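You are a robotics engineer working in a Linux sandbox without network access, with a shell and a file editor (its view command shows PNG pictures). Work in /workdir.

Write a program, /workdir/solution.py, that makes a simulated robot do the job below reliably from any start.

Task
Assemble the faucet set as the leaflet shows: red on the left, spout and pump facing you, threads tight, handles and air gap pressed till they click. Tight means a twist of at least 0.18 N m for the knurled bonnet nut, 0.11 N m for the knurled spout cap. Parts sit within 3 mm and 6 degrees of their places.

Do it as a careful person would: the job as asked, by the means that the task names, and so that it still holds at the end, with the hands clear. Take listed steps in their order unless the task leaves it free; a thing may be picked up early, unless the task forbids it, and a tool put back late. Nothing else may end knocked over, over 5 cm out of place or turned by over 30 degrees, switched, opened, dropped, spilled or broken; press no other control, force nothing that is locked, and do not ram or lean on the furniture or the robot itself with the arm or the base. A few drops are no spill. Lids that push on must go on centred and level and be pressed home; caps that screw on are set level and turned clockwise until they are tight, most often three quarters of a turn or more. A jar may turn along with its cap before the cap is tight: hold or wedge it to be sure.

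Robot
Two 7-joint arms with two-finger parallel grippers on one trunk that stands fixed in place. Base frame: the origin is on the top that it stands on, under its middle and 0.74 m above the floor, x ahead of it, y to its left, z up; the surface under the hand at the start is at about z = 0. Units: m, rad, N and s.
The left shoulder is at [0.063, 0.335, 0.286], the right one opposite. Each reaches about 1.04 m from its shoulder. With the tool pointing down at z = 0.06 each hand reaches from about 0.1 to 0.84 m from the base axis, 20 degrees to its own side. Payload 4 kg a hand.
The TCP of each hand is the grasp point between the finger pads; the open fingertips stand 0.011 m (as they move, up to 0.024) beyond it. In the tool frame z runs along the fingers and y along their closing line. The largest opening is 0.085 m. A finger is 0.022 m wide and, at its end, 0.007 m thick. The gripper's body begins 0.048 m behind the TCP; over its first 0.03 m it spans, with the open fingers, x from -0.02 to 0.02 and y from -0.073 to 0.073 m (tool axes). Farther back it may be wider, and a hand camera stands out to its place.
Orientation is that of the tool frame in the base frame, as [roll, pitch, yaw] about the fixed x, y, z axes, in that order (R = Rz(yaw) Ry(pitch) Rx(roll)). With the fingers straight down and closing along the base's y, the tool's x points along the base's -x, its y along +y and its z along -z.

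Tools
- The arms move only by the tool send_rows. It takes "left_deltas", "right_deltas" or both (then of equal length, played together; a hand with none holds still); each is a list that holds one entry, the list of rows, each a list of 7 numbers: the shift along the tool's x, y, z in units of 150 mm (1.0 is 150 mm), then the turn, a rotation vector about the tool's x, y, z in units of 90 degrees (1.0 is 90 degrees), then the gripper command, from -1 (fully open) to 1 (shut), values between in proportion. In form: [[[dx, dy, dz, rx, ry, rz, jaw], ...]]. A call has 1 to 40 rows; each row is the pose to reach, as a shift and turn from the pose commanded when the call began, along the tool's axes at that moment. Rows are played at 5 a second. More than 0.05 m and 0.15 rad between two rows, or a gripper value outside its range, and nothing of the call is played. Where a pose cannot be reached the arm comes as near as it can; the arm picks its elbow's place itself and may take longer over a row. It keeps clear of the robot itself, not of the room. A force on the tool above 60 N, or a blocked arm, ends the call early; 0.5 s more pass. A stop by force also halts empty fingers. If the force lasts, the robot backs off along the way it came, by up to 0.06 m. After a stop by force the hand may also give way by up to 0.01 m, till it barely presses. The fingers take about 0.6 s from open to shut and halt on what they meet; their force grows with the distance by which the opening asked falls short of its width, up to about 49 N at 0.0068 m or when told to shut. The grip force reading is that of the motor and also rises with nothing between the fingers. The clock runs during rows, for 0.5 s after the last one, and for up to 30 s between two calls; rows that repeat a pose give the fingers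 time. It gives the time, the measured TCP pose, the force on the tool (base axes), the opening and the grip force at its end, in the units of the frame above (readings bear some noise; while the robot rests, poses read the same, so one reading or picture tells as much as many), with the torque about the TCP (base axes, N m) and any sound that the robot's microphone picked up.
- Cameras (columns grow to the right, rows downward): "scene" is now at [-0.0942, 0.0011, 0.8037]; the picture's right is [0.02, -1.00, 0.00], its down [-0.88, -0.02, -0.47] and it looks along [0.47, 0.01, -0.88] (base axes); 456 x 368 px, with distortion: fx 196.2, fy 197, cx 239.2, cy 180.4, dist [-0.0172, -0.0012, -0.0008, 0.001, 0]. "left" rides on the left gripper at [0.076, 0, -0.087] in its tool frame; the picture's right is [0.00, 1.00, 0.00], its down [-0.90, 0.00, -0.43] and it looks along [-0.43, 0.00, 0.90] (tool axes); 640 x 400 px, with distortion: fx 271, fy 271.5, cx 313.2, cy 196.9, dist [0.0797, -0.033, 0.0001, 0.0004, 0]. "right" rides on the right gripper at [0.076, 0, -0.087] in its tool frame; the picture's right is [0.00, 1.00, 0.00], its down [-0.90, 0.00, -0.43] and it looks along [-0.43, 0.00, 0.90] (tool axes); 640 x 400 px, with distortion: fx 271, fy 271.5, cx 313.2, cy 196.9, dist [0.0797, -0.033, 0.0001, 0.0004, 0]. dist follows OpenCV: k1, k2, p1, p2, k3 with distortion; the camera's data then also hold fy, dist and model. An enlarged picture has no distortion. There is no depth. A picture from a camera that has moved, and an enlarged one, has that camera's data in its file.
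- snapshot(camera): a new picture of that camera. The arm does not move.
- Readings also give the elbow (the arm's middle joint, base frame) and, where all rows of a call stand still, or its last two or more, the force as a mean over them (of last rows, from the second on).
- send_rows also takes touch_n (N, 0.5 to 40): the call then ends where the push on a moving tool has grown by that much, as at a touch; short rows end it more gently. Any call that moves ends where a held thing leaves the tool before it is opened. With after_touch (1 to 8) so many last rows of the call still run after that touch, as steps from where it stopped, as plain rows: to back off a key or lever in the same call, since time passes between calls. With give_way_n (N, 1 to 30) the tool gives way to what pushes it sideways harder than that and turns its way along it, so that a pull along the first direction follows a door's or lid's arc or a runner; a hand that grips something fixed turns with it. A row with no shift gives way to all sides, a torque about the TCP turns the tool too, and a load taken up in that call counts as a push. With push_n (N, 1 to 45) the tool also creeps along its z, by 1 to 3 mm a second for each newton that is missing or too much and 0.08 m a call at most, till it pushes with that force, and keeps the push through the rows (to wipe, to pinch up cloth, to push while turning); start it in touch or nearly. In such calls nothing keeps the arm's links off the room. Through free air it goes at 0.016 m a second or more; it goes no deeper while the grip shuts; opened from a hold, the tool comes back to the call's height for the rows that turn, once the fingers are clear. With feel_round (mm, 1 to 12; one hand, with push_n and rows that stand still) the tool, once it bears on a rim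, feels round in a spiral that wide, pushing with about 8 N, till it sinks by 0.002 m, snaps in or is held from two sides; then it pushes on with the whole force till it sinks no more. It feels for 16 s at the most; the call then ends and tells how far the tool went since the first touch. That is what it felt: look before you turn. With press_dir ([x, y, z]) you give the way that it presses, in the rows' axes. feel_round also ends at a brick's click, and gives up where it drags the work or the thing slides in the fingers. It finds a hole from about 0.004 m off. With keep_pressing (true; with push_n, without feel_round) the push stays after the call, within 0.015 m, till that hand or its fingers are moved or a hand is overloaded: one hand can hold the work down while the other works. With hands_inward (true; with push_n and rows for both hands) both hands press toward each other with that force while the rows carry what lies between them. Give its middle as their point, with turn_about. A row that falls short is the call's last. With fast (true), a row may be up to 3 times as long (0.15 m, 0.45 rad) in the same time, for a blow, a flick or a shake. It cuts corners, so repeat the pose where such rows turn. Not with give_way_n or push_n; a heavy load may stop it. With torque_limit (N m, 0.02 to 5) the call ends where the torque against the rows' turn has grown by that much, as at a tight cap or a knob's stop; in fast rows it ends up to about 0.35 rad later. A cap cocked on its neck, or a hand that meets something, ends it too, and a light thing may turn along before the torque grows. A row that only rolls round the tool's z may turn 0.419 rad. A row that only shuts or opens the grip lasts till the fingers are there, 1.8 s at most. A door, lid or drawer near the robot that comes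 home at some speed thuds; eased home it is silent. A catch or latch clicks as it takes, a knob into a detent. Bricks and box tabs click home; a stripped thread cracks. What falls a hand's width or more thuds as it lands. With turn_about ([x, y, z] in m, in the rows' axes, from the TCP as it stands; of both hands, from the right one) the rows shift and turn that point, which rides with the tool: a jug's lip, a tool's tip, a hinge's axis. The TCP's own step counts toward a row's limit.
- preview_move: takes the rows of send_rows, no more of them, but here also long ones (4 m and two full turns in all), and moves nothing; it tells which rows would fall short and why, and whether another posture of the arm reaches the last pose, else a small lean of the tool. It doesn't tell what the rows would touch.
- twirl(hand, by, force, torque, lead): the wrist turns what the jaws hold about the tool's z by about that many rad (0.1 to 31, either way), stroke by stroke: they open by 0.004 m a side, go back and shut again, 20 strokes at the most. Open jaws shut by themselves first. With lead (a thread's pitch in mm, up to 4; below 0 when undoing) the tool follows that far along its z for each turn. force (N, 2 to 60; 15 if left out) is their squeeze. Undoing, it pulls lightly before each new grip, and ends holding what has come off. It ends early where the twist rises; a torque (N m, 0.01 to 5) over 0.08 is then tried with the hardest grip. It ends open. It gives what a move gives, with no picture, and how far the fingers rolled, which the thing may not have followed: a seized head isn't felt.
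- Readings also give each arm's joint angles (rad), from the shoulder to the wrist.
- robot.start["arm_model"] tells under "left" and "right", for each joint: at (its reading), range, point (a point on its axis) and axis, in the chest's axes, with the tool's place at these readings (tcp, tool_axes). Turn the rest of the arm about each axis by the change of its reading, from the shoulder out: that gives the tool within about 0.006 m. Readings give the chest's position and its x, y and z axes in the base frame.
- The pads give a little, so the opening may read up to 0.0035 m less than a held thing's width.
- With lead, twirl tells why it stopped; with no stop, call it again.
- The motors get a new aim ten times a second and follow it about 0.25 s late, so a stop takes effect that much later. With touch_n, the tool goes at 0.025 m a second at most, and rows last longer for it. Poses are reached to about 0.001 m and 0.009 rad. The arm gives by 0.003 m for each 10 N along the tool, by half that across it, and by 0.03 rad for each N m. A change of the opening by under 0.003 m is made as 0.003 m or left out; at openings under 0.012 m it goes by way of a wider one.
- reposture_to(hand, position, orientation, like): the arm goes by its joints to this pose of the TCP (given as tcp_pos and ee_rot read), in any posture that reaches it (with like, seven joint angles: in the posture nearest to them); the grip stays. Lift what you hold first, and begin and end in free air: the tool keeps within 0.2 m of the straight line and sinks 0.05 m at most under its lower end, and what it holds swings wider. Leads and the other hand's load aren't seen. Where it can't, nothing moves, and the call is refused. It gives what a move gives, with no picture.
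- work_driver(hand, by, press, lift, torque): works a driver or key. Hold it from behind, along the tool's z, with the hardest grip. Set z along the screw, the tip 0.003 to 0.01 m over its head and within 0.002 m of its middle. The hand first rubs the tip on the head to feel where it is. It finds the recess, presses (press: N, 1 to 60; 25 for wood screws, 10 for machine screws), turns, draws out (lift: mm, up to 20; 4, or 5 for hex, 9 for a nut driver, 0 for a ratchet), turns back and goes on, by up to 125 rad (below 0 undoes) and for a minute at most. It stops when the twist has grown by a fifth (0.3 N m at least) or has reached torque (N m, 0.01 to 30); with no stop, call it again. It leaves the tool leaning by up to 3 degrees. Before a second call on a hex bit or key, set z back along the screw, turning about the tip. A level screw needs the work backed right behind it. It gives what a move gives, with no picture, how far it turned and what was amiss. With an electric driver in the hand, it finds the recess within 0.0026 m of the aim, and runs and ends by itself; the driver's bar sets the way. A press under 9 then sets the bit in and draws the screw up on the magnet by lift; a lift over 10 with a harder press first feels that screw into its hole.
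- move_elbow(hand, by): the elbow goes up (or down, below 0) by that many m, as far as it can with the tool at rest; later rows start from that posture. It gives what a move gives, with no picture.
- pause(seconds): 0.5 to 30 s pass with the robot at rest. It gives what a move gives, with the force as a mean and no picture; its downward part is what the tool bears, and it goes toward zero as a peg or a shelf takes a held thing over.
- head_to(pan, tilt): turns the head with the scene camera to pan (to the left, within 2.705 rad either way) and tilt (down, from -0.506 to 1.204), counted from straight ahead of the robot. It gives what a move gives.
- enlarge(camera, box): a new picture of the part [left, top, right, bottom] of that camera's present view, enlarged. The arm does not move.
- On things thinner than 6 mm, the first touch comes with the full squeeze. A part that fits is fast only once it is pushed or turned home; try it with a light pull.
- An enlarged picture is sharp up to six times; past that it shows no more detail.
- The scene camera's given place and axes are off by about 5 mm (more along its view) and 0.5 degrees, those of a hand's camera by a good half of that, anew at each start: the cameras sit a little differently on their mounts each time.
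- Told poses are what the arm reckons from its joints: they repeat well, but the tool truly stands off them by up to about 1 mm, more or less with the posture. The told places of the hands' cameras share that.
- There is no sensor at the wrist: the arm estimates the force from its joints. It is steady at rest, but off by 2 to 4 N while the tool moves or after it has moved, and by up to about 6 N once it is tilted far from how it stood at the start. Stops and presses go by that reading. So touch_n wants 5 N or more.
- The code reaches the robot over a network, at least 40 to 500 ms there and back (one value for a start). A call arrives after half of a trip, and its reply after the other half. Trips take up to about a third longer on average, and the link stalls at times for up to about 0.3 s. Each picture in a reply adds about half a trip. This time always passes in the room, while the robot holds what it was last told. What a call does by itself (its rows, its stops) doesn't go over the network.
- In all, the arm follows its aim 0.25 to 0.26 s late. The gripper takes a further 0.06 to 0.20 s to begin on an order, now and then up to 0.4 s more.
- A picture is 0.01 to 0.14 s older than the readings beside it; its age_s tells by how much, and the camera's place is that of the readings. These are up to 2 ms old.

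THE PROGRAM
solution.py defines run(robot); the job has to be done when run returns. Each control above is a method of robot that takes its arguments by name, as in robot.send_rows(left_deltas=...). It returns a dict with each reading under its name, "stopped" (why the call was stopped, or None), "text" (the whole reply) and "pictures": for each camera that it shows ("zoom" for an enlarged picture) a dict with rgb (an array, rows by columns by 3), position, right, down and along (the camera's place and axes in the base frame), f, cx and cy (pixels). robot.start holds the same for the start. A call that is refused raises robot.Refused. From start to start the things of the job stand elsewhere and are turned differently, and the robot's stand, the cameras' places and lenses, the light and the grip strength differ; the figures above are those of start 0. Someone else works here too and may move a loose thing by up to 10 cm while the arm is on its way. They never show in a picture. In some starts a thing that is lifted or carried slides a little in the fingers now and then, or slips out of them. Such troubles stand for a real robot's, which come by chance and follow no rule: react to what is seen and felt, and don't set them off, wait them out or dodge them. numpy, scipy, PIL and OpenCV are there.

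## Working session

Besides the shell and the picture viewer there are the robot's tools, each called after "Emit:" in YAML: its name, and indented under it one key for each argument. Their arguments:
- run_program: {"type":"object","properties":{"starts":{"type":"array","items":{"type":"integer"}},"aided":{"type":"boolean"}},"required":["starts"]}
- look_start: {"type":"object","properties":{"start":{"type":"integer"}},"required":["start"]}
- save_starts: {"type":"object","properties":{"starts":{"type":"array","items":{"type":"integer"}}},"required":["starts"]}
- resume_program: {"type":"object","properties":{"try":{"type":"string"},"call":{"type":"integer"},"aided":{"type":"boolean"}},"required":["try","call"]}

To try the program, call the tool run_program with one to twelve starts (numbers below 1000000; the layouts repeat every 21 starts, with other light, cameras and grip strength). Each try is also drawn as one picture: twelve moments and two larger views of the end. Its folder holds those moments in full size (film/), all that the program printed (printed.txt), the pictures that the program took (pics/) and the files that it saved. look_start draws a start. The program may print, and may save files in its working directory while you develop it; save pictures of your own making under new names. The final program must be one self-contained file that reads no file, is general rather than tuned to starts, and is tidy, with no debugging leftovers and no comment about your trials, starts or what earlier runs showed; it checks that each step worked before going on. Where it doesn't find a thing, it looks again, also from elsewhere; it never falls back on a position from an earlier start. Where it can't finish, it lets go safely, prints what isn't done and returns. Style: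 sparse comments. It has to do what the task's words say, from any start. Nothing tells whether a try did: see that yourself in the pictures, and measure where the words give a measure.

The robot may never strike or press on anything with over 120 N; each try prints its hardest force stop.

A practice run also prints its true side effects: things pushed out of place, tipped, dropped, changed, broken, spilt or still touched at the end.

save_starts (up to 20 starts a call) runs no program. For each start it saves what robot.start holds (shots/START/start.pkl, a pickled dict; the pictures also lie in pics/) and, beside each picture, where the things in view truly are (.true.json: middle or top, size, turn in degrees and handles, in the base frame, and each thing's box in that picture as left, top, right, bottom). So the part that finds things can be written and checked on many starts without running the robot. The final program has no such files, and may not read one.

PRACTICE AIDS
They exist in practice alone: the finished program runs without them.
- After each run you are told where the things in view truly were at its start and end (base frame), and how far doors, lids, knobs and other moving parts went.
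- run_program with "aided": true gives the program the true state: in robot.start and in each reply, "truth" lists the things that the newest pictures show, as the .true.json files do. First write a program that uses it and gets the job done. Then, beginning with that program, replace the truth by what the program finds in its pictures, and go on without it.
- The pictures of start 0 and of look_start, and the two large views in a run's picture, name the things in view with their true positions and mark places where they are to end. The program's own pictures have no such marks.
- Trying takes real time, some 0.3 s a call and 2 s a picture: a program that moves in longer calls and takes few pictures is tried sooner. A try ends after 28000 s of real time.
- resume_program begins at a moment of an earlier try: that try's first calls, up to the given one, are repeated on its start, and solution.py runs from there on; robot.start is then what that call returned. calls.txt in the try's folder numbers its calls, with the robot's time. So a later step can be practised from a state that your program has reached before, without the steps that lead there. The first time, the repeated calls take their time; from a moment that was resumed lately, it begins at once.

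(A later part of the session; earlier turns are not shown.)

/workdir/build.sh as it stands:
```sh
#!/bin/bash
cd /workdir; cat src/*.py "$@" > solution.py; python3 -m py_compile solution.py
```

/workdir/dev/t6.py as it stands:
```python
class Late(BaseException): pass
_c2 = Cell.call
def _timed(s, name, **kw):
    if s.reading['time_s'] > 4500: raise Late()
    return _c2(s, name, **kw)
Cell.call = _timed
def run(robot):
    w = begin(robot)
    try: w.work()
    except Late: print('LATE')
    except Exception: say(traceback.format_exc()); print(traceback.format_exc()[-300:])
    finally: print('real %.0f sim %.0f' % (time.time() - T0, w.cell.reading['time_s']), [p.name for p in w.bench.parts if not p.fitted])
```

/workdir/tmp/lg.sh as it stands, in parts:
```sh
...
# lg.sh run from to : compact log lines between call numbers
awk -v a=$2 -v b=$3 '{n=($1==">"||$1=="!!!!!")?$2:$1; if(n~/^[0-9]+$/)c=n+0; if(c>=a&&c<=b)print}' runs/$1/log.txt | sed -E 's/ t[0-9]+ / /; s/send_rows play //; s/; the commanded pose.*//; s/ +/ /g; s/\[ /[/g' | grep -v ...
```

Emit:
run_program:
  starts: [2,5,9,11,15,19]
  aided: true

```text
start 2: the program ran to its end; ended at 980 s after 429 calls; force stops 0; side effects: none; picture: runs/044_start2/film.png
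truly, at the start (base frame, m): hot cartridge middle [0.261, 0.059, 0.032], turned 86.0 degrees; cold cartridge middle [0.491, -0.577, 0.032], turned -38.0 degrees; deck plate middle [0.224, -0.105, 0.01], turned -81.0 degrees; swivel spout middle [0.436, -0.485, 0.056], turned -90.0 degrees; soap pump collar middle [0.212, 0.268, 0.018], turned -80.0 degrees; soap pump middle [0.475, 0.292, 0.009], turned 126.0 degrees; knurled bonnet nut middle [0.372, 0.47, 0.009], turned -79.0 degrees; hot faucet handle middle [0.473, 0.174, 0.034], turned 159.0 degrees; knurled bonnet nut middle [0.112, -0.216, 0.009], turned -10.0 degrees; cold faucet handle middle [0.492, -0.354, 0.034], turned -1.0 degrees; knurled spout cap middle [0.389, -0.6, 0.012], turned -74.0 degrees; air gap cap middle [0.422, 0.356, 0.009], turned 38.0 degrees; air gap cover middle [0.191, -0.335, 0.023], turned 20.0 degrees
truly, at the end (base frame, m): hot cartridge middle [0.261, 0.059, 0.032], turned 86.0 degrees; cold cartridge middle [0.491, -0.577, 0.032], turned -38.0 degrees; deck plate middle [0.224, -0.105, 0.01], turned -81.0 degrees; swivel spout middle [0.436, -0.485, 0.056], turned -90.0 degrees; soap pump collar middle [0.366, 0.078, 0.084], turned 141.0 degrees; soap pump middle [0.336, 0.078, 0.082], turned -89.0 degrees; knurled bonnet nut middle [0.372, 0.47, 0.009], turned -79.0 degrees; hot faucet handle middle [0.473, 0.174, 0.034], turned 159.0 degrees; knurled bonnet nut middle [0.112, -0.216, 0.009], turned -10.0 degrees; cold faucet handle middle [0.492, -0.354, 0.034], turned -1.0 degrees; knurled spout cap middle [0.389, -0.6, 0.012], turned -74.0 degrees; air gap cap middle [0.422, 0.362, 0.009], turned 40.0 degrees; air gap cover middle [0.191, -0.335, 0.023], turned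 20.0 degrees
upend: it slipped out of the fingers
upended [('pump', [-0.253, 0.199, 0.055], -180.0, 180)] 635
pump: the arm did not get there
end [('pump collar', [0.001, 0.178, 0.084], 141.0, 0), ('pump', [-0.029, 0.178, 0.082], -89.0, 0)]
sim 979

start 5: the program ran to its end; ended at 576 s after 278 calls; force stops 0; side effects: none; picture: runs/044_start5/film.png
truly, at the start (base frame, m): hot cartridge middle [0.237, 0.459, 0.032], turned -44.0 degrees; deck plate middle [0.206, -0.125, 0.01], turned -68.0 degrees; swivel spout middle [0.436, -0.485, 0.056], turned -90.0 degrees; soap pump collar middle [0.242, 0.393, 0.018], turned 33.0 degrees; soap pump middle [0.502, 0.11, 0.009], turned -91.0 degrees; knurled bonnet nut middle [0.147, 0.25, 0.009], turned 42.0 degrees; hot faucet handle middle [0.407, 0.179, 0.034], turned -102.0 degrees; knurled bonnet nut middle [0.494, -0.08, 0.009], turned -52.0 degrees; cold faucet handle middle [0.49, -0.312, 0.034], turned 7.0 degrees; knurled spout cap middle [0.47, -0.578, 0.012], turned 96.0 degrees; air gap cap middle [0.247, 0.097, 0.009], turned 167.0 degrees; air gap cover middle [0.264, -0.296, 0.023], turned -173.0 degrees; leaflet middle [0.647, -0.11, 0.133], turned -91.0 degrees
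truly, at the end (base frame, m): hot cartridge middle [0.237, 0.459, 0.032], turned -44.0 degrees; cold cartridge middle [0.182, -0.407, 0.032], turned -2.0 degrees; deck plate middle [0.206, -0.125, 0.01], turned -68.0 degrees; swivel spout middle [0.436, -0.485, 0.056], turned -90.0 degrees; soap pump collar middle [0.364, 0.078, 0.084], turned 78.0 degrees; soap pump middle [0.334, 0.077, 0.082], turned -89.0 degrees; knurled bonnet nut middle [0.147, 0.25, 0.009], turned 42.0 degrees; hot faucet handle middle [0.407, 0.179, 0.034], turned -102.0 degrees; knurled bonnet nut middle [0.494, -0.08, 0.009], turned -52.0 degrees; cold faucet handle middle [0.49, -0.312, 0.034], turned 7.0 degrees; knurled spout cap middle [0.47, -0.578, 0.012], turned 96.0 degrees; air gap cap middle [0.247, 0.097, 0.009], turned 167.0 degrees; air gap cover middle [0.264, -0.296, 0.023], turned -173.0 degrees
upended [('pump', [-0.29, 0.237, 0.055], 45.0, 180)] 254
pump: the arm did not get there
end [('pump collar', [-0.001, 0.178, 0.084], 78.0, 0), ('pump', [-0.031, 0.177, 0.082], -89.0, 0)]
sim 576

start 9: the program ran to its end; ended at 549 s after 245 calls; force stops 0; side effects: none; picture: runs/044_start9/film.png
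truly, at the start (base frame, m): hot cartridge middle [0.494, 0.261, 0.032], turned -22.0 degrees; cold cartridge middle [0.472, -0.18, 0.032], turned -178.0 degrees; deck plate middle [0.139, 0.085, 0.01], turned -65.0 degrees; swivel spout middle [0.436, -0.335, 0.056], turned -90.0 degrees; soap pump collar middle [0.401, 0.403, 0.02], turned -20.0 degrees; soap pump middle [0.512, 0.489, 0.009], turned 153.0 degrees; knurled bonnet nut middle [0.172, 0.483, 0.009], turned -102.0 degrees; hot faucet handle middle [0.405, 0.317, 0.034], turned -91.0 degrees; knurled bonnet nut middle [0.238, -0.16, 0.009], turned 162.0 degrees; cold faucet handle middle [0.495, -0.25, 0.034], turned -92.0 degrees; knurled spout cap middle [0.487, -0.112, 0.012], turned -118.0 degrees; air gap cap middle [0.164, 0.395, 0.009], turned 0.0 degrees; air gap cover middle [0.23, -0.293, 0.023], turned 142.0 degrees; leaflet middle [0.672, 0.024, 0.133], turned -98.0 degrees
truly, at the end (base frame, m): hot cartridge middle [0.494, 0.261, 0.032], turned -22.0 degrees; cold cartridge middle [0.472, -0.18, 0.032], turned -178.0 degrees; deck plate middle [0.139, 0.085, 0.01], turned -65.0 degrees; swivel spout middle [0.436, -0.335, 0.056], turned -90.0 degrees; soap pump collar middle [0.366, 0.228, 0.084], turned -128.0 degrees; soap pump middle [0.336, 0.228, 0.082], turned -90.0 degrees; knurled bonnet nut middle [0.172, 0.483, 0.009], turned -102.0 degrees; hot faucet handle middle [0.405, 0.317, 0.034], turned -91.0 degrees; knurled bonnet nut middle [0.238, -0.16, 0.009], turned 162.0 degrees; cold faucet handle middle [0.495, -0.25, 0.034], turned -92.0 degrees; knurled spout cap middle [0.487, -0.112, 0.012], turned -118.0 degrees; air gap cap middle [0.164, 0.395, 0.009], turned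 0.0 degrees; air gap cover middle [0.23, -0.293, 0.023], turned 142.0 degrees
upended [('pump', [-0.139, 0.179, 0.055], 0.0, 180)] 338
end [('pump collar', [0.001, 0.178, 0.084], -128.0, 0), ('pump', [-0.029, 0.178, 0.082], -90.0, 0)]
sim 549

start 11: the program ran to its end; ended at 557 s after 254 calls; force stops 0; side effects: none; picture: runs/044_start11/film.png
truly, at the start (base frame, m): hot cartridge middle [0.351, 0.457, 0.032], turned 14.0 degrees; cold cartridge middle [0.489, -0.12, 0.032], turned -169.0 degrees; deck plate middle [0.198, -0.033, 0.01], turned -84.0 degrees; swivel spout middle [0.436, -0.385, 0.056], turned -90.0 degrees; soap pump collar middle [0.218, 0.271, 0.018], turned -103.0 degrees; soap pump middle [0.51, 0.357, 0.009], turned 13.0 degrees; knurled bonnet nut middle [0.634, 0.283, 0.009], turned -31.0 degrees; hot faucet handle middle [0.502, 0.114, 0.034], turned 67.0 degrees; knurled bonnet nut middle [0.172, -0.497, 0.009], turned -112.0 degrees; cold faucet handle middle [0.41, -0.306, 0.034], turned -2.0 degrees; knurled spout cap middle [0.614, -0.346, 0.012], turned 68.0 degrees; air gap cap middle [0.148, 0.169, 0.009], turned 36.0 degrees; air gap cover middle [0.326, -0.492, 0.023], turned -62.0 degrees
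truly, at the end (base frame, m): hot cartridge middle [0.351, 0.457, 0.032], turned 14.0 degrees; cold cartridge middle [0.489, -0.12, 0.032], turned -169.0 degrees; deck plate middle [0.198, -0.033, 0.01], turned -84.0 degrees; swivel spout middle [0.436, -0.385, 0.056], turned -90.0 degrees; soap pump collar middle [0.365, 0.178, 0.084], turned 152.0 degrees; soap pump middle [0.334, 0.179, 0.082], turned -91.0 degrees; knurled bonnet nut middle [0.634, 0.283, 0.009], turned -31.0 degrees; hot faucet handle middle [0.502, 0.114, 0.034], turned 67.0 degrees; knurled bonnet nut middle [0.172, -0.497, 0.009], turned -112.0 degrees; cold faucet handle middle [0.41, -0.306, 0.034], turned -2.0 degrees; knurled spout cap middle [0.614, -0.346, 0.012], turned 68.0 degrees; air gap cap middle [0.148, 0.169, 0.009], turned 36.0 degrees; air gap cover middle [0.326, -0.492, 0.023], turned -62.0 degrees
upended [('pump', [-0.115, 0.48, 0.055], -90.0, 180)] 286
end [('pump collar', [0.0, 0.178, 0.084], 152.0, 0), ('pump', [-0.031, 0.179, 0.082], -91.0, 0)]
sim 557

start 15: the program ran to its end; ended at 849 s after 394 calls; force stops 0; side effects: none; picture: runs/044_start15/film.png
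truly, at the start (base frame, m): hot cartridge middle [0.468, -0.199, 0.032], turned -37.0 degrees; cold cartridge middle [0.173, -0.307, 0.032], turned -95.0 degrees; deck plate middle [0.13, -0.168, 0.01], turned 37.0 degrees; swivel spout middle [0.436, -0.585, 0.056], turned -90.0 degrees; soap pump collar middle [0.338, 0.322, 0.018], turned -134.0 degrees; soap pump middle [0.483, 0.241, 0.009], turned 91.0 degrees; knurled bonnet nut middle [0.452, 0.143, 0.009], turned -120.0 degrees; hot faucet handle middle [0.439, 0.061, 0.034], turned -99.0 degrees; knurled bonnet nut middle [0.355, -0.686, 0.009], turned 50.0 degrees; cold faucet handle middle [0.478, -0.461, 0.034], turned -94.0 degrees; knurled spout cap middle [0.626, -0.477, 0.012], turned 4.0 degrees; air gap cap middle [0.195, 0.041, 0.009], turned 109.0 degrees; air gap cover middle [0.38, -0.49, 0.023], turned -30.0 degrees; leaflet middle [0.652, -0.142, 0.133], turned -93.0 degrees
truly, at the end (base frame, m): hot cartridge middle [0.468, -0.199, 0.032], turned -37.0 degrees; cold cartridge middle [0.173, -0.307, 0.032], turned -95.0 degrees; deck plate middle [0.13, -0.168, 0.01], turned 37.0 degrees; swivel spout middle [0.436, -0.585, 0.056], turned -90.0 degrees; soap pump collar middle [0.365, -0.022, 0.084], turned 150.0 degrees; soap pump middle [0.334, -0.024, 0.082], turned -88.0 degrees; knurled bonnet nut middle [0.452, 0.143, 0.009], turned -120.0 degrees; hot faucet handle middle [0.439, 0.061, 0.034], turned -99.0 degrees; knurled bonnet nut middle [0.355, -0.686, 0.009], turned 50.0 degrees; cold faucet handle middle [0.478, -0.461, 0.034], turned -94.0 degrees; knurled spout cap middle [0.626, -0.477, 0.012], turned 4.0 degrees; air gap cap middle [0.195, 0.041, 0.009], turned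 109.0 degrees; air gap cover middle [0.38, -0.49, 0.023], turned -30.0 degrees
upend: it cannot be put there as it sits in the fingers
upend: the arm did not get there
upend: it slipped out of the fingers
upended [('pump', [0.297, 0.381, 0.009], -179.0, 90)] 712
end [('pump collar', [0.0, 0.178, 0.084], 150.0, 0), ('pump', [-0.031, 0.176, 0.082], -88.0, 0)]
sim 848

start 19: the program ran to its end; ended at 613 s after 255 calls; force stops 0; side effects: none; picture: runs/044_start19/film.png
truly, at the start (base frame, m): hot cartridge middle [0.244, 0.072, 0.032], turned -154.0 degrees; cold cartridge middle [0.464, -0.107, 0.032], turned -31.0 degrees; deck plate middle [0.147, -0.092, 0.01], turned 61.0 degrees; swivel spout middle [0.436, -0.485, 0.056], turned -90.0 degrees; soap pump collar middle [0.471, -0.039, 0.018], turned 139.0 degrees; soap pump middle [0.509, 0.355, 0.009], turned 173.0 degrees; knurled bonnet nut middle [0.562, 0.336, 0.009], turned 122.0 degrees; hot faucet handle middle [0.49, 0.148, 0.034], turned -120.0 degrees; cold faucet handle middle [0.426, -0.415, 0.034], turned -77.0 degrees; knurled spout cap middle [0.38, -0.668, 0.012], turned 49.0 degrees; air gap cap middle [0.284, 0.298, 0.009], turned -145.0 degrees; air gap cover middle [0.186, -0.332, 0.023], turned -17.0 degrees; leaflet middle [0.672, -0.131, 0.133], turned -82.0 degrees
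truly, at the end (base frame, m): hot cartridge middle [0.244, 0.072, 0.032], turned -154.0 degrees; cold cartridge middle [0.464, -0.107, 0.032], turned -31.0 degrees; deck plate middle [0.147, -0.092, 0.01], turned 61.0 degrees; swivel spout middle [0.436, -0.485, 0.056], turned -90.0 degrees; soap pump collar middle [0.365, 0.079, 0.084], turned 35.0 degrees; soap pump middle [0.335, 0.079, 0.082], turned -89.0 degrees; knurled bonnet nut middle [0.562, 0.336, 0.009], turned 122.0 degrees; hot faucet handle middle [0.49, 0.148, 0.034], turned -120.0 degrees; knurled bonnet nut middle [0.132, -0.412, 0.009], turned 96.0 degrees; cold faucet handle middle [0.426, -0.415, 0.034], turned -77.0 degrees; knurled spout cap middle [0.38, -0.668, 0.012], turned 49.0 degrees; air gap cap middle [0.284, 0.298, 0.009], turned -145.0 degrees; air gap cover middle [0.186, -0.332, 0.023], turned -17.0 degrees
upended [('pump', [-0.244, 0.296, 0.055], -180.0, 180)] 399
end [('pump collar', [0.0, 0.179, 0.084], 35.0, 0), ('pump', [-0.03, 0.179, 0.082], -89.0, 0)]
sim 613
```

```bash
cd /workdir; for s in 2 5; do echo "--- $s"; awk '/UPENDED/{f=1} f' runs/044_start$s/log.txt | sed -E 's/ t[0-9]+ / /; s/; the commanded pose.*//; s/ +/ /g; s/\[ /[/g' | grep -vE "sight_place|confirm True|load w" | cut -c1-210 | head -36; done
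```

```text
--- 2
UPENDED [('pump collar', [0.001, 0.179, 0.084], 141.0, 0), ('pump', [-0.253, 0.199, 0.055], -180.0, 180)]
===== soap pump real 730
 > 246 reposture_to jump travel 
247 sight_leaning None
251 inspect True like 0.98 0.93 1.00 w10.5 #0 off [1.7 1.5 1. ] lean 0.1 yaw -135.0 TRUE [1. 179. 84.] yaw 141.0 tilt 0 z [0.066, 0.102]
257 seek soap pump [113.4 128.6 108.9] err[-28. 38.2 -0.5] lean 180/180
 > 267 preview_move approach g right hand would fall short: row 32, 33, 34, 35 (row 32: the arm would meet the robot's body; short by 0.035 m and 0.07 rad; another posture of the arm reaches the last p
 > 268 preview_move approach g right hand would fall short: row 18, 19, 20, 21, 22, 23 (row 18: the arm would meet the other arm; short by 0.006 m and 0.017 rad; another posture of the arm reaches the 
 > 269 preview_move approach g right hand would fall short: row 22, 23, 24, 25, 26, 27, 28, 29, 30, 31, 32, 33, 34 (row 22: the arm would meet the other arm; short by 0.005 m and 0.017 rad; another pos
 > 270 preview_move approach g right hand would fall short: row 18, 19, 20, 21, 22, 23, 24, 25, 26, 27, 28, 29, 30, 31, 32, 33 (row 18: the arm would meet the other arm; short by 0.015 m and 0.035 rad;
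 > 271 preview_move approach g right hand would fall short: row 5, 6, 7, 8, 9, 10, 11, 12, 13, 14, 15, 16, 17, 18, 19, 20, 21, 22, 23, 24, 25, 26, 27, 28 (row 5: the arm would meet the other arm; short
 > 272 preview_move approach g right hand would fall short: row 6 (row 6: joint 6 at its end (1 is at the shoulder); short by 0.023 m and 0.017 rad; no clear posture reaches the last pose from here; it
 > 275 preview_move approach g right hand would fall short: row 33, 35, 36, 37, 38 (row 33: the arm would meet the robot's body; short by 0.023 m and 0.052 rad; another posture of the arm reaches the l
 > 276 preview_move approach g right hand would fall short: row 19, 20, 21, 22, 23, 24 (row 19: the arm would meet the other arm; short by 0.005 m and 0.017 rad; another posture of the arm reaches the 
 > 277 preview_move approach g right hand would fall short: row 21, 22, 23, 24, 25, 26, 27, 28, 29, 30, 31, 32 (row 21: the arm would meet the other arm; short by 0.015 m and 0.07 rad; another posture 
 > 278 preview_move approach g right hand would fall short: row 16, 17, 18, 19, 20, 21, 22, 23, 24, 25, 26, 27, 28, 29, 30, 31, 32 (row 16: the arm would meet the other arm; short by 0.011 m and 0.035 
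 > 279 preview_move approach g right hand would fall short: row 8, 9, 10, 11, 12, 13, 14, 15, 16, 17, 18, 19, 20, 21, 22, 23, 24, 25, 26, 27, 28, 29 (row 8: the arm would meet the other arm; short by 0
 > 280 preview_move approach g right hand would fall short: row 4, 5, 6 (row 4: joint 6 at its end (1 is at the shoulder); short by 0.033 m and 0.017 rad; no clear posture reaches the last pose from he
 > 281 preview_move approach g right hand would fall short: row 2, 3, 4, 5, 6 (row 2: joint 6 at its end (1 is at the shoulder); short by 0.019 m and 0.0 rad; no clear posture reaches the last pose fro
 > 282 preview_move approach g right hand would fall short: row 2, 3, 4, 5, 6 (row 2: joint 6 at its end (1 is at the shoulder); short by 0.014 m and 0.017 rad; no clear posture reaches the last pose f
 > 285 preview_move approach g right hand would fall short: row 29, 30, 31, 32, 33 (row 29: the arm would meet the robot's body; short by 0.007 m and 0.017 rad; another posture of the arm reaches the l
 > 286 preview_move approach g right hand would fall short: row 17, 18, 19, 20, 21, 22 (row 17: the arm would meet the other arm; short by 0.005 m and 0.017 rad; another posture of the arm reaches the 
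 > 287 preview_move approach g right hand would fall short: row 22, 23, 24, 25, 26, 27, 28, 29, 30, 31, 32, 33 (row 22: the arm would meet the other arm; short by 0.017 m and 0.087 rad; another posture
 > 288 preview_move approach g right hand would fall short: row 17, 18, 19, 20, 21, 22, 23, 24, 25, 26, 27, 28, 29, 30, 31, 32, 33 (row 17: the arm would meet the other arm; short by 0.004 m and 0.017 
 > 289 preview_move approach g right hand would fall short: row 13, 14, 15, 16, 17, 18, 19, 20, 21, 22, 23, 24, 25, 26, 27, 28, 29, 30, 31 (row 13: the arm would meet the other arm; short by 0.004 m an
 > 290 preview_move approach g right hand would fall short: row 6 (row 6: joint 6 at its end (1 is at the shoulder); short by 0.022 m and 0.0 rad; no clear posture reaches the last pose from here; it d
 > 291 preview_move approach g right hand would fall short: row 4, 5, 6 (row 4: joint 6 at its end (1 is at the shoulder); short by 0.006 m and 0.017 rad; no clear posture reaches the last pose from he
 > 292 preview_move approach g right hand would fall short: row 6 (row 6: joint 6 at its end (1 is at the shoulder); short by 0.008 m and 0.0 rad; no clear posture reaches the last pose from here; it d
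 > 295 preview_move approach g right hand would fall short: row 30, 31, 32, 33, 34, 35 (row 30: the arm would meet the other arm; short by 0.032 m and 0.07 rad; another posture of the arm reaches the l
 > 296 preview_move approach g right hand would fall short: row 17, 18, 19, 20, 21, 22 (row 17: the arm would meet the other arm; short by 0.005 m and 0.017 rad; another posture of the arm reaches the 
 > 297 preview_move approach g right hand would fall short: row 24, 25, 26, 27, 28, 29, 30, 31, 32, 33, 34, 35 (row 24: the arm would meet the other arm; short by 0.012 m and 0.052 rad; another posture
 > 298 preview_move approach g right hand would fall short: row 19, 20, 21, 22, 23, 24, 25, 26, 27, 28, 29, 30, 31, 32, 33, 34 (row 19: the arm would meet the other arm; short by 0.005 m and 0.017 rad;
 > 299 preview_move approach g right hand would fall short: row 18, 19, 20, 21, 22, 23, 24, 25, 26, 27, 28, 29, 30, 31, 32, 33 (row 18: the arm would meet the other arm; short by 0.006 m and 0.052 rad;
 > 302 reposture_to jump travel it found no way there; nothing moved
!!!!! 302 soap pump the arm did not get there
 > 304 send_rows play line right hand out of reach, approached as far as the arm can: row 1 (row 1: joint 6 at its end (1 is at the shoulder); short by 0.006 m and 0.0 rad)
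--- 5
UPENDED [('pump collar', [-0.001, 0.178, 0.084], 78.0, 0), ('pump', [-0.29, 0.237, 0.055], 45.0, 180)]
===== soap pump real 339
129 sight_leaning None
133 inspect True like 0.94 1.00 1.00 w10.6 #0 off [-1.2 -0.5 -4.5] lean 0.4 yaw 44.8 TRUE [-1. 178. 84.] yaw 78.0 tilt 0 z [0.066, 0.102]
139 seek soap pump [99.1 114.4 108.9] err[-5.8 -16.2 -0.5] lean 180/180
 > 144 preview_move approach g right hand would fall short: row 31, 32, 33, 34, 35 (row 31: the arm would meet the other arm; short by 0.033 m and 0.017 rad; another posture of the arm reaches the last
 > 145 preview_move approach g right hand would fall short: row 28, 29, 30, 31, 32, 33 (row 28: the arm would meet the other arm; short by 0.011 m and 0.0 rad; another posture of the arm reaches the la
 > 146 preview_move approach g right hand would fall short: row 31, 32, 33, 34, 35 (row 31: the arm would meet the other arm; short by 0.035 m and 0.017 rad; another posture of the arm reaches the last
 > 147 preview_move approach g right hand would fall short: row 30, 31, 32, 33, 34, 35 (row 30: the arm would meet the other arm; short by 0.009 m and 0.017 rad; another posture of the arm reaches the 
 > 148 preview_move approach g right hand would fall short: row 31, 32, 33, 34, 35 (row 31: the arm would meet the other arm; short by 0.021 m and 0.017 rad; another posture of the arm reaches the last
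 > 151 preview_move approach g right hand would fall short: row 21, 22, 23, 24, 25 (row 21: the arm would meet the other arm; short by 0.017 m and 0.017 rad; another posture of the arm reaches the last
 > 152 preview_move approach g right hand would fall short: row 23, 24, 25, 26, 27 (row 23: the arm would meet the other arm; short by 0.039 m and 0.035 rad; another posture of the arm reaches the last
 > 153 preview_move approach g right hand would fall short: row 23, 24, 25, 26, 27 (row 23: the arm would meet the other arm; short by 0.018 m and 0.017 rad; another posture of the arm reaches the last
 > 154 preview_move approach g right hand would fall short: row 21, 22, 23, 24, 25, 26 (row 21: the arm would meet the other arm; short by 0.025 m and 0.017 rad; another posture of the arm reaches the 
 > 155 preview_move approach g right hand would fall short: row 23, 24, 25, 26, 27, 28 (row 23: the arm would meet the other arm; short by 0.015 m and 0.017 rad; another posture of the arm reaches the 
 > 158 preview_move approach g right hand would fall short: row 20, 21, 22, 23, 24 (row 20: the arm would meet the other arm; short by 0.029 m and 0.035 rad; another posture of the arm reaches the last
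 > 159 preview_move approach g right hand would fall short: row 22, 23, 24, 25, 26 (row 22: the arm would meet the other arm; short by 0.016 m and 0.017 rad; another posture of the arm reaches the last
 > 160 preview_move approach g right hand would fall short: row 22, 23, 24, 25, 26 (row 22: the arm would meet the other arm; short by 0.039 m and 0.035 rad; another posture of the arm reaches the last
 > 161 preview_move approach g right hand would fall short: row 21, 22, 23, 24, 25, 26, 27 (row 21: the arm would meet the other arm; short by 0.021 m and 0.017 rad; another posture of the arm reaches 
 > 162 preview_move approach g right hand would fall short: row 20, 21, 22, 23, 24, 25 (row 20: the arm would meet the other arm; short by 0.025 m and 0.035 rad; another posture of the arm reaches the 
 > 165 preview_move approach g right hand would fall short: row 23, 24, 25, 26, 27 (row 23: the arm would meet the other arm; short by 0.016 m and 0.017 rad; another posture of the arm reaches the last
 > 166 preview_move approach g right hand would fall short: row 19, 20, 21, 22, 23 (row 19: the arm would meet the other arm; short by 0.037 m and 0.052 rad; another posture of the arm reaches the last
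 > 167 preview_move approach g right hand would fall short: row 21, 22, 23, 24, 25 (row 21: the arm would meet the other arm; short by 0.039 m and 0.035 rad; another posture of the arm reaches the last
 > 168 preview_move approach g right hand would fall short: row 20, 21, 22, 23, 24, 25 (row 20: the arm would meet the other arm; short by 0.03 m and 0.035 rad; another posture of the arm reaches the l
 > 169 preview_move approach g right hand would fall short: row 20, 21, 22, 23, 24, 25, 26 (row 20: the arm would meet the other arm; short by 0.027 m and 0.035 rad; another posture of the arm reaches 
 > 172 reposture_to jump travel it found no way there; nothing moved
!!!!! 172 soap pump the arm did not get there
===== soap pump real 430
178 inspect True like 0.98 1.00 1.00 w10.7 #0 off [0.6 -0.7 1.1] lean 0.3 yaw 44.8 TRUE [-1. 178. 84.] yaw 78.0 tilt 0 z [0.066, 0.102]
 > 182 reposture_to jump travel 
 > 201 reposture_to jump travel it found no way there; nothing moved
206 approach right w0 open 0 tilt 15 cost -1.6 1.7 seats False at [24.9 182.6 33.1] slide [63.6 -63.6 0. ]
208 reach_in miss [-0.3 0.6 -0.2]
220 approach right w14 open 28 tilt 45 cost 14.2 0.5 seats False at [159.1 68.2 62.2] slide [0. 0. 0.]
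222 reach_in miss [-0.3 0.3 -0.2]
 > 233 send_rows play line stopped in row 22 (right hand): touch
```

```bash
cd /workdir; cp -r src tmp/src_045; ./build.sh dev/truth.py dev/trace.py dev/t6.py
```

```text
(no output)
```

Emit:
run_program:
  starts: [168,169,170,171,172,173,174,175,176,177,178,179]
  aided: true

```text
start 168: the program ran to its end; ended at 1518 s after 713 calls; force stops 0; side effects: none; picture: runs/045_start168/film.png
truly, at the start (base frame, m): hot cartridge middle [0.541, 0.514, 0.032], turned 137.0 degrees; cold cartridge middle [0.184, -0.298, 0.032], turned -27.0 degrees; deck plate middle [0.13, -0.099, 0.01], turned -82.0 degrees; swivel spout middle [0.436, -0.335, 0.056], turned -90.0 degrees; soap pump collar middle [0.145, 0.205, 0.018], turned -131.0 degrees; soap pump middle [0.494, 0.234, 0.009], turned -170.0 degrees; knurled bonnet nut middle [0.257, 0.38, 0.009], turned -17.0 degrees; hot faucet handle middle [0.461, 0.232, 0.034], turned 53.0 degrees; knurled bonnet nut middle [0.477, -0.119, 0.009], turned -177.0 degrees; cold faucet handle middle [0.602, -0.223, 0.034], turned -175.0 degrees; knurled spout cap middle [0.629, -0.384, 0.012], turned 103.0 degrees; air gap cap middle [0.209, 0.309, 0.009], turned -9.0 degrees; air gap cover middle [0.336, -0.498, 0.023], turned 6.0 degrees; leaflet middle [0.65, 0.102, 0.133], turned -84.0 degrees
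truly, at the end (base frame, m): hot cartridge middle [0.365, 0.15, 0.126], turned 152.0 degrees; cold cartridge middle [0.365, -0.049, 0.126], turned -102.0 degrees; deck plate middle [0.366, 0.05, 0.094], turned -90.0 degrees; swivel spout middle [0.283, 0.051, 0.151], turned -90.0 degrees; soap pump collar middle [0.366, 0.229, 0.084], turned 61.0 degrees; soap pump middle [0.335, 0.228, 0.082], turned -90.0 degrees; knurled bonnet nut middle [0.365, -0.05, 0.12], turned -154.0 degrees; hot faucet handle middle [0.365, 0.15, 0.139], turned -90.0 degrees; knurled bonnet nut middle [0.365, 0.15, 0.12], turned 7.0 degrees; cold faucet handle middle [0.365, -0.049, 0.139], turned 0.0 degrees; knurled spout cap middle [0.365, 0.05, 0.181], turned -11.0 degrees; air gap cap middle [0.365, -0.128, 0.115], turned 141.0 degrees; air gap cover middle [0.365, -0.128, 0.111], turned 35.0 degrees
soap pump: the fingers met something on the way down
soap pump: the fingers met something on the way down
real 1734 sim 1518 []

start 169: the program ran to its end; ended at 1259 s after 561 calls; force stops 0; side effects: none; picture: runs/045_start169/film.png
truly, at the start (base frame, m): hot cartridge middle [0.414, 0.336, 0.032], turned -65.0 degrees; cold cartridge middle [0.268, -0.172, 0.032], turned -87.0 degrees; deck plate middle [0.157, 0.154, 0.01], turned -103.0 degrees; swivel spout middle [0.436, -0.385, 0.056], turned -90.0 degrees; soap pump collar middle [0.584, 0.285, 0.018], turned -73.0 degrees; soap pump middle [0.47, 0.385, 0.058], turned -90.0 degrees; knurled bonnet nut middle [0.239, 0.414, 0.009], turned 8.0 degrees; hot faucet handle middle [0.504, 0.2, 0.034], turned 112.0 degrees; knurled bonnet nut middle [0.196, -0.319, 0.009], turned 86.0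 degrees; cold faucet handle middle [0.468, -0.067, 0.034], turned 132.0 degrees; knurled spout cap middle [0.326, -0.494, 0.012], turned 78.0 degrees; air gap cap middle [0.57, 0.409, 0.009], turned 177.0 degrees; air gap cover middle [0.405, -0.305, 0.023], turned -61.0 degrees
truly, at the end (base frame, m): hot cartridge middle [0.366, 0.1, 0.126], turned -94.0 degrees; cold cartridge middle [0.366, -0.1, 0.126], turned 94.0 degrees; deck plate middle [0.364, 0.0, 0.094], turned 90.0 degrees; swivel spout middle [0.283, 0.001, 0.151], turned -90.0 degrees; soap pump collar middle [0.365, 0.177, 0.084], turned 18.0 degrees; soap pump middle [0.335, 0.177, 0.082], turned -90.0 degrees; knurled bonnet nut middle [0.365, 0.1, 0.12], turned 153.0 degrees; hot faucet handle middle [0.366, 0.1, 0.139], turned 0.0 degrees; knurled bonnet nut middle [0.365, -0.1, 0.12], turned -110.0 degrees; cold faucet handle middle [0.366, -0.1, 0.139], turned 90.0 degrees; knurled spout cap middle [0.365, 0.0, 0.181], turned -144.0 degrees; air gap cap middle [0.365, -0.178, 0.115], turned 11.0 degrees; air gap cover middle [0.365, -0.178, 0.111], turned 164.0 degrees
real 1508 sim 1259 []

start 170: the program ran to its end; ended at 2026 s after 850 calls; force stops 0; side effects: none; picture: runs/045_start170/film.png
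truly, at the start (base frame, m): hot cartridge middle [0.261, 0.059, 0.032], turned 86.0 degrees; cold cartridge middle [0.491, -0.577, 0.032], turned -38.0 degrees; deck plate middle [0.224, -0.105, 0.01], turned -81.0 degrees; swivel spout middle [0.436, -0.485, 0.056], turned -90.0 degrees; soap pump collar middle [0.212, 0.268, 0.018], turned -80.0 degrees; soap pump middle [0.475, 0.292, 0.009], turned 126.0 degrees; knurled bonnet nut middle [0.372, 0.47, 0.009], turned -79.0 degrees; hot faucet handle middle [0.473, 0.174, 0.034], turned 159.0 degrees; knurled bonnet nut middle [0.112, -0.216, 0.009], turned -10.0 degrees; cold faucet handle middle [0.492, -0.354, 0.034], turned -1.0 degrees; knurled spout cap middle [0.389, -0.6, 0.012], turned -74.0 degrees; air gap cap middle [0.422, 0.356, 0.009], turned 38.0 degrees; air gap cover middle [0.191, -0.335, 0.023], turned 20.0 degrees
truly, at the end (base frame, m): deck plate middle [0.365, -0.1, 0.094], turned 90.0 degrees; swivel spout middle [0.283, -0.1, 0.151], turned -90.0 degrees; soap pump collar middle [0.364, 0.078, 0.084], turned 142.0 degrees; soap pump middle [0.334, 0.077, 0.082], turned -88.0 degrees; knurled bonnet nut middle [0.365, 0.0, 0.12], turned 26.0 degrees; hot faucet handle middle [0.365, 0.0, 0.139], turned 179.0 degrees; cold faucet handle middle [0.364, -0.2, 0.139], turned -180.0 degrees; knurled spout cap middle [0.365, -0.1, 0.181], turned 147.0 degrees; air gap cap middle [0.365, -0.278, 0.115], turned 142.0 degrees; air gap cover middle [0.365, -0.278, 0.111], turned 9.0 degrees
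deck plate: it slipped out of the fingers
hot bonnet nut: it slipped out of the fingers
air gap cap: it slipped out of the fingers
soap pump: it slipped out of the fingers
soap pump: it slipped out of the fingers
real 2215 sim 2026 []

start 171: the program ran to its end; ended at 1444 s after 631 calls; force stops 0; side effects: none; picture: runs/045_start171/film.png
truly, at the start (base frame, m): hot cartridge middle [0.222, 0.248, 0.032], turned -68.0 degrees; cold cartridge middle [0.221, -0.231, 0.032], turned 65.0 degrees; deck plate middle [0.224, 0.071, 0.01], turned -86.0 degrees; swivel spout middle [0.436, -0.335, 0.056], turned -90.0 degrees; soap pump collar middle [0.185, 0.436, 0.018], turned -165.0 degrees; soap pump middle [0.47, 0.435, 0.058], turned -90.0 degrees; knurled bonnet nut middle [0.273, 0.6, 0.009], turned -144.0 degrees; hot faucet handle middle [0.421, 0.339, 0.034], turned 54.0 degrees; knurled bonnet nut middle [0.464, 0.058, 0.009], turned -3.0 degrees; cold faucet handle middle [0.443, -0.197, 0.034], turned -109.0 degrees; knurled spout cap middle [0.069, -0.161, 0.012], turned -148.0 degrees; air gap cap middle [0.402, 0.574, 0.009], turned 11.0 degrees; air gap cover middle [0.165, -0.156, 0.023], turned 55.0 degrees
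truly, at the end (base frame, m): hot cartridge middle [0.366, 0.15, 0.126], turned 142.0 degrees; cold cartridge middle [0.366, -0.05, 0.126], turned 50.0 degrees; deck plate middle [0.366, 0.051, 0.094], turned -91.0 degrees; swivel spout middle [0.283, 0.05, 0.151], turned -90.0 degrees; soap pump collar middle [0.365, 0.227, 0.084], turned -138.0 degrees; soap pump middle [0.334, 0.227, 0.082], turned -90.0 degrees; knurled bonnet nut middle [0.365, -0.05, 0.12], turned -129.0 degrees; hot faucet handle middle [0.366, 0.15, 0.139], turned -90.0 degrees; knurled bonnet nut middle [0.365, 0.15, 0.12], turned 174.0 degrees; cold faucet handle middle [0.366, -0.05, 0.139], turned 180.0 degrees; knurled spout cap middle [0.365, 0.05, 0.181], turned -143.0 degrees; air gap cap middle [0.365, -0.128, 0.115], turned 102.0 degrees; air gap cover middle [0.365, -0.128, 0.111], turned -6.0 degrees
deck plate: it cannot be made out in the fingers
real 1656 sim 1444 []

start 172: the program ran to its end; ended at 1356 s after 612 calls; force stops 0; side effects: none; picture: runs/045_start172/film.png
truly, at the start (base frame, m): hot cartridge middle [0.418, 0.287, 0.032], turned 19.0 degrees; cold cartridge middle [0.156, -0.345, 0.032], turned 144.0 degrees; deck plate middle [0.226, -0.014, 0.01], turned -77.0 degrees; swivel spout middle [0.436, -0.385, 0.056], turned -90.0 degrees; soap pump collar middle [0.176, 0.248, 0.018], turned 154.0 degrees; soap pump middle [0.47, 0.385, 0.058], turned -90.0 degrees; knurled bonnet nut middle [0.174, 0.165, 0.009], turned 0.0 degrees; hot faucet handle middle [0.504, 0.148, 0.034], turned -13.0 degrees; knurled bonnet nut middle [0.082, -0.133, 0.009], turned 42.0 degrees; cold faucet handle middle [0.485, -0.278,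 0.034], turned -19.0 degrees; knurled spout cap middle [0.468, -0.467, 0.012], turned -160.0 degrees; air gap cap middle [0.232, 0.323, 0.009], turned -75.0 degrees; air gap cover middle [0.205, -0.522, 0.023], turned -53.0 degrees; leaflet middle [0.659, -0.066, 0.133], turned -91.0 degrees
truly, at the end (base frame, m): hot cartridge middle [0.366, 0.1, 0.126], turned 109.0 degrees; deck plate middle [0.366, 0.001, 0.094], turned -91.0 degrees; swivel spout middle [0.283, 0.0, 0.151], turned -90.0 degrees; soap pump collar middle [0.365, 0.179, 0.084], turned -25.0 degrees; soap pump middle [0.335, 0.179, 0.082], turned -90.0 degrees; hot faucet handle middle [0.366, 0.1, 0.139], turned 90.0 degrees; cold faucet handle middle [0.365, -0.1, 0.139], turned 180.0 degrees; knurled spout cap middle [0.365, 0.0, 0.181], turned -21.0 degrees; air gap cover middle [0.365, -0.178, 0.111], turned 82.0 degrees
real 1575 sim 1356 []

start 173: the program ran to its end; ended at 1305 s after 614 calls; force stops 0; side effects: none; picture: runs/045_start173/film.png
truly, at the start (base frame, m): hot cartridge middle [0.237, 0.459, 0.032], turned -44.0 degrees; cold cartridge middle [0.182, -0.407, 0.032], turned -2.0 degrees; deck plate middle [0.206, -0.125, 0.01], turned -68.0 degrees; swivel spout middle [0.436, -0.485, 0.056], turned -90.0 degrees; soap pump collar middle [0.242, 0.393, 0.018], turned 33.0 degrees; soap pump middle [0.502, 0.11, 0.009], turned -91.0 degrees; knurled bonnet nut middle [0.147, 0.25, 0.009], turned 42.0 degrees; hot faucet handle middle [0.407, 0.179, 0.034], turned -102.0 degrees; knurled bonnet nut middle [0.494, -0.08, 0.009], turned -52.0 degrees; cold faucet handle middle [0.49, -0.312, 0.034], turned 7.0 degrees; knurled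 spout cap middle [0.47, -0.578, 0.012], turned 96.0 degrees; air gap cap middle [0.247, 0.097, 0.009], turned 167.0 degrees; air gap cover middle [0.264, -0.296, 0.023], turned -173.0 degrees; leaflet middle [0.647, -0.11, 0.133], turned -91.0 degrees
truly, at the end (base frame, m): deck plate middle [0.366, -0.1, 0.094], turned -90.0 degrees; swivel spout middle [0.283, -0.101, 0.151], turned -89.0 degrees; soap pump collar middle [0.364, 0.079, 0.084], turned 95.0 degrees; soap pump middle [0.334, 0.079, 0.082], turned -89.0 degrees; hot faucet handle middle [0.365, 0.0, 0.139], turned 89.0 degrees; knurled bonnet nut middle [0.365, 0.0, 0.12], turned 122.0 degrees; cold faucet handle middle [0.366, -0.2, 0.139], turned 90.0 degrees; knurled spout cap middle [0.365, -0.1, 0.181], turned 176.0 degrees; air gap cover middle [0.365, -0.278, 0.111], turned 52.0 degrees
real 1550 sim 1305 []

start 174: the program ran to its end; ended at 1649 s after 654 calls; force stops 0; side effects: none; picture: runs/045_start174/film.png
truly, at the start (base frame, m): hot cartridge middle [0.29, 0.447, 0.032], turned 19.0 degrees; cold cartridge middle [0.457, -0.101, 0.032], turned 113.0 degrees; deck plate middle [0.456, 0.103, 0.01], turned -88.0 degrees; swivel spout middle [0.436, -0.335, 0.056], turned -90.0 degrees; soap pump collar middle [0.202, 0.206, 0.018], turned 27.0 degrees; soap pump middle [0.505, 0.487, 0.009], turned 64.0 degrees; knurled bonnet nut middle [0.197, 0.282, 0.009], turned -115.0 degrees; hot faucet handle middle [0.472, 0.317, 0.034], turned 90.0 degrees; knurled bonnet nut middle [0.275, -0.405, 0.009], turned -114.0 degrees; cold faucet handle middle [0.435, -0.218, 0.034], turned 106.0 degrees; knurled spout cap middle [0.178, -0.391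, 0.012], turned -168.0 degrees; air gap cap middle [0.396, 0.555, 0.009], turned -21.0 degrees; air gap cover middle [0.239, -0.289, 0.023], turned 123.0 degrees; leaflet middle [0.607, -0.004, 0.133], turned -91.0 degrees
truly, at the end (base frame, m): hot cartridge middle [0.365, 0.151, 0.126], turned -40.0 degrees; cold cartridge middle [0.366, -0.05, 0.126], turned -52.0 degrees; deck plate middle [0.366, 0.049, 0.094], turned 90.0 degrees; swivel spout middle [0.283, 0.051, 0.151], turned -90.0 degrees; soap pump collar middle [0.364, 0.229, 0.084], turned 56.0 degrees; soap pump middle [0.334, 0.229, 0.082], turned -89.0 degrees; knurled bonnet nut middle [0.365, 0.15, 0.12], turned -117.0 degrees; hot faucet handle middle [0.365, 0.151, 0.139], turned 90.0 degrees; cold faucet handle middle [0.366, -0.05, 0.139], turned 90.0 degrees; knurled spout cap middle [0.365, 0.05, 0.181], turned -160.0 degrees; air gap cap middle [0.365, -0.128, 0.115], turned 74.0 degrees; air gap cover middle [0.365, -0.128, 0.111], turned -147.0 degrees
cold bonnet nut: it slipped out of the fingers
cold bonnet nut: it slipped out of the fingers
real 1883 sim 1649 []

start 175: the program ran to its end; ended at 1297 s after 617 calls; force stops 0; side effects: none; picture: runs/045_start175/film.png
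truly, at the start (base frame, m): hot cartridge middle [0.184, 0.05, 0.032], turned -1.0 degrees; cold cartridge middle [0.476, -0.285, 0.032], turned 126.0 degrees; deck plate middle [0.182, -0.111, 0.01], turned -93.0 degrees; swivel spout middle [0.386, -0.435, 0.056], turned -90.0 degrees; soap pump collar middle [0.075, 0.214, 0.018], turned -45.0 degrees; soap pump middle [0.462, 0.389, 0.009], turned 158.0 degrees; knurled bonnet nut middle [0.22, 0.441, 0.009], turned 45.0 degrees; hot faucet handle middle [0.375, 0.25, 0.034], turned -123.0 degrees; knurled bonnet nut middle [0.372, -0.499, 0.009], turned 48.0 degrees; cold faucet handle middle [0.461, -0.207, 0.034], turned 37.0 degrees; knurled spout cap middle [0.422, -0.367, 0.012], turned -134.0 degrees; air gap cap middle [0.087, 0.042, 0.009], turned -144.0 degrees; air gap cover middle [0.566, -0.445, 0.023], turned -123.0 degrees; leaflet middle [0.628, -0.018, 0.133], turned -88.0 degrees
truly, at the end (base frame, m): cold cartridge middle [0.316, -0.15, 0.126], turned 51.0 degrees; deck plate middle [0.316, -0.05, 0.094], turned -90.0 degrees; swivel spout middle [0.233, -0.049, 0.151], turned -90.0 degrees; soap pump collar middle [0.314, 0.129, 0.084], turned 90.0 degrees; soap pump middle [0.283, 0.129, 0.082], turned -90.0 degrees; hot faucet handle middle [0.315, 0.05, 0.139], turned -90.0 degrees; knurled bonnet nut middle [0.315, 0.05, 0.12], turned 48.0 degrees; cold faucet handle middle [0.316, -0.15, 0.139], turned 0.0 degrees; knurled spout cap middle [0.315, -0.05, 0.181], turned 39.0 degrees; air gap cover middle [0.315, -0.228, 0.111], turned -33.0 degrees
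real 1551 sim 1296 []

start 176: the program ran to its end; ended at 1286 s after 583 calls; force stops 0; side effects: none; picture: runs/045_start176/film.png
truly, at the start (base frame, m): hot cartridge middle [0.159, 0.214, 0.032], turned -177.0 degrees; cold cartridge middle [0.556, -0.067, 0.032], turned -49.0 degrees; deck plate middle [0.192, 0.403, 0.01], turned 72.0 degrees; swivel spout middle [0.436, -0.185, 0.056], turned -90.0 degrees; soap pump collar middle [0.577, 0.557, 0.018], turned 85.0 degrees; soap pump middle [0.722, 0.71, 0.009], turned -78.0 degrees; knurled bonnet nut middle [0.301, 0.719, 0.009], turned -35.0 degrees; hot faucet handle middle [0.512, 0.472, 0.034], turned -52.0 degrees; knurled bonnet nut middle [0.501, 0.156, 0.009], turned 22.0 degrees; cold faucet handle middle [0.495, -0.09, 0.034], turned -90.0 degrees; knurled spout cap middle [0.453, 0.034, 0.012], turned -157.0 degrees; air gap cap middle [0.374, 0.489, 0.009], turned 115.0 degrees; air gap cover middle [0.232, -0.016, 0.023], turned 174.0 degrees; leaflet middle [0.639, 0.2, 0.133], turned -90.0 degrees
truly, at the end (base frame, m): cold cartridge middle [0.365, 0.1, 0.126], turned 71.0 degrees; deck plate middle [0.366, 0.2, 0.094], turned -90.0 degrees; swivel spout middle [0.283, 0.2, 0.151], turned -90.0 degrees; soap pump collar middle [0.364, 0.379, 0.084], turned 40.0 degrees; soap pump middle [0.334, 0.378, 0.082], turned -90.0 degrees; knurled bonnet nut middle [0.365, 0.1, 0.12], turned -126.0 degrees; hot faucet handle middle [0.365, 0.3, 0.139], turned 90.0 degrees; knurled bonnet nut middle [0.365, 0.3, 0.12], turned -101.0 degrees; cold faucet handle middle [0.365, 0.1, 0.139], turned 0.0 degrees; knurled spout cap middle [0.365, 0.2, 0.181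], turned 13.0 degrees; air gap cap middle [0.365, 0.022, 0.115], turned -21.0 degrees; air gap cover middle [0.365, 0.022, 0.111], turned -126.0 degrees
real 1480 sim 1286 []

start 177: the program ran to its end; ended at 1502 s after 587 calls; force stops 0; side effects: none; picture: runs/045_start177/film.png
truly, at the start (base frame, m): hot cartridge middle [0.494, 0.261, 0.032], turned -22.0 degrees; cold cartridge middle [0.472, -0.18, 0.032], turned -178.0 degrees; deck plate middle [0.139, 0.085, 0.01], turned -65.0 degrees; swivel spout middle [0.436, -0.335, 0.056], turned -90.0 degrees; soap pump collar middle [0.401, 0.403, 0.02], turned -20.0 degrees; soap pump middle [0.512, 0.489, 0.009], turned 153.0 degrees; knurled bonnet nut middle [0.172, 0.483, 0.009], turned -102.0 degrees; hot faucet handle middle [0.405, 0.317, 0.034], turned -91.0 degrees; knurled bonnet nut middle [0.238, -0.16, 0.009], turned 162.0 degrees; cold faucet handle middle [0.495, -0.25, 0.034], turned -92.0 degrees; knurled spout cap middle [0.487, -0.112, 0.012], turned -118.0 degrees; air gap cap middle [0.164, 0.395, 0.009], turned 0.0 degrees; air gap cover middle [0.23, -0.293, 0.023], turned 142.0 degrees
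truly, at the end (base frame, m): hot cartridge middle [0.366, 0.15, 0.126], turned -97.0 degrees; cold cartridge middle [0.364, -0.05, 0.126], turned 153.0 degrees; deck plate middle [0.365, 0.051, 0.094], turned 89.0 degrees; swivel spout middle [0.283, 0.05, 0.151], turned -90.0 degrees; soap pump collar middle [0.364, 0.228, 0.084], turned -84.0 degrees; soap pump middle [0.333, 0.227, 0.082], turned -89.0 degrees; knurled bonnet nut middle [0.365, -0.05, 0.12], turned -166.0 degrees; hot faucet handle middle [0.366, 0.15, 0.139], turned -90.0 degrees; knurled bonnet nut middle [0.365, 0.15, 0.12], turned -2.0 degrees; cold faucet handle middle [0.364, -0.05, 0.139], turned -90.0 degrees; knurled spout cap middle [0.365, 0.05, 0.181], turned -22.0 degrees; air gap cover middle [0.365, -0.128, 0.111], turned 97.0 degrees
real 1640 sim 1502 []

start 178: the program ran to its end; ended at 1439 s after 617 calls; force stops 0; side effects: none; picture: runs/045_start178/film.png
truly, at the start (base frame, m): hot cartridge middle [0.225, 0.331, 0.032], turned 32.0 degrees; cold cartridge middle [0.221, -0.34, 0.032], turned -45.0 degrees; deck plate middle [0.23, -0.04, 0.01], turned 51.0 degrees; swivel spout middle [0.436, -0.385, 0.056], turned -90.0 degrees; soap pump collar middle [0.355, 0.502, 0.018], turned -10.0 degrees; soap pump middle [0.479, 0.538, 0.009], turned -90.0 degrees; knurled bonnet nut middle [0.097, 0.16, 0.009], turned 136.0 degrees; hot faucet handle middle [0.587, 0.313, 0.034], turned -121.0 degrees; knurled bonnet nut middle [0.225, -0.262, 0.009], turned 122.0 degrees; cold faucet handle middle [0.446, -0.263, 0.034], turned -176.0 degrees; knurled spout cap middle [0.59, -0.28, 0.012], turned 60.0 degrees; air gap cap middle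 [0.609, 0.464, 0.009], turned -51.0 degrees; air gap cover middle [0.358, -0.522, 0.023], turned 89.0 degrees; leaflet middle [0.654, 0.006, 0.133], turned -92.0 degrees
truly, at the end (base frame, m): deck plate middle [0.366, -0.001, 0.094], turned 90.0 degrees; swivel spout middle [0.283, 0.001, 0.151], turned -90.0 degrees; soap pump collar middle [0.364, 0.178, 0.084], turned 80.0 degrees; soap pump middle [0.334, 0.177, 0.082], turned -88.0 degrees; hot faucet handle middle [0.365, 0.1, 0.139], turned -90.0 degrees; cold faucet handle middle [0.366, -0.1, 0.139], turned 0.0 degrees; knurled spout cap middle [0.365, 0.0, 0.181], turned -84.0 degrees; air gap cap middle [0.365, -0.178, 0.115], turned -171.0 degrees; air gap cover middle [0.365, -0.178, 0.111], turned 28.0 degrees
real 1665 sim 1438 []

start 179: the program ran to its end; ended at 1325 s after 580 calls; force stops 0; side effects: none; picture: runs/045_start179/film.png
truly, at the start (base frame, m): hot cartridge middle [0.351, 0.457, 0.032], turned 14.0 degrees; cold cartridge middle [0.489, -0.12, 0.032], turned -169.0 degrees; deck plate middle [0.198, -0.033, 0.01], turned -84.0 degrees; swivel spout middle [0.436, -0.385, 0.056], turned -90.0 degrees; soap pump collar middle [0.218, 0.271, 0.018], turned -103.0 degrees; soap pump middle [0.51, 0.357, 0.009], turned 13.0 degrees; knurled bonnet nut middle [0.634, 0.283, 0.009], turned -31.0 degrees; hot faucet handle middle [0.502, 0.114, 0.034], turned 67.0 degrees; cold faucet handle middle [0.41, -0.306, 0.034], turned -2.0 degrees; knurled spout cap middle [0.614, -0.346, 0.012], turned 68.0 degrees; air gap cap middle [0.148, 0.169, 0.009], turned 36.0 degrees; air gap cover middle [0.326, -0.492, 0.023], turned -62.0 degrees
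truly, at the end (base frame, m): hot cartridge middle [0.365, 0.1, 0.126], turned 102.0 degrees; cold cartridge middle [0.365, -0.1, 0.126], turned 41.0 degrees; deck plate middle [0.366, -0.001, 0.094], turned -90.0 degrees; swivel spout middle [0.283, 0.0, 0.151], turned -90.0 degrees; soap pump collar middle [0.365, 0.178, 0.084], turned 48.0 degrees; soap pump middle [0.335, 0.178, 0.082], turned -90.0 degrees; knurled bonnet nut middle [0.365, -0.1, 0.12], turned -28.0 degrees; hot faucet handle middle [0.365, 0.1, 0.139], turned -91.0 degrees; cold faucet handle middle [0.365, -0.1, 0.139], turned 179.0 degrees; knurled spout cap middle [0.365, 0.0, 0.181], turned -168.0 degrees; air gap cover middle [0.365, -0.178, 0.111], turned 43.0 degrees
real 1585 sim 1324 []
```

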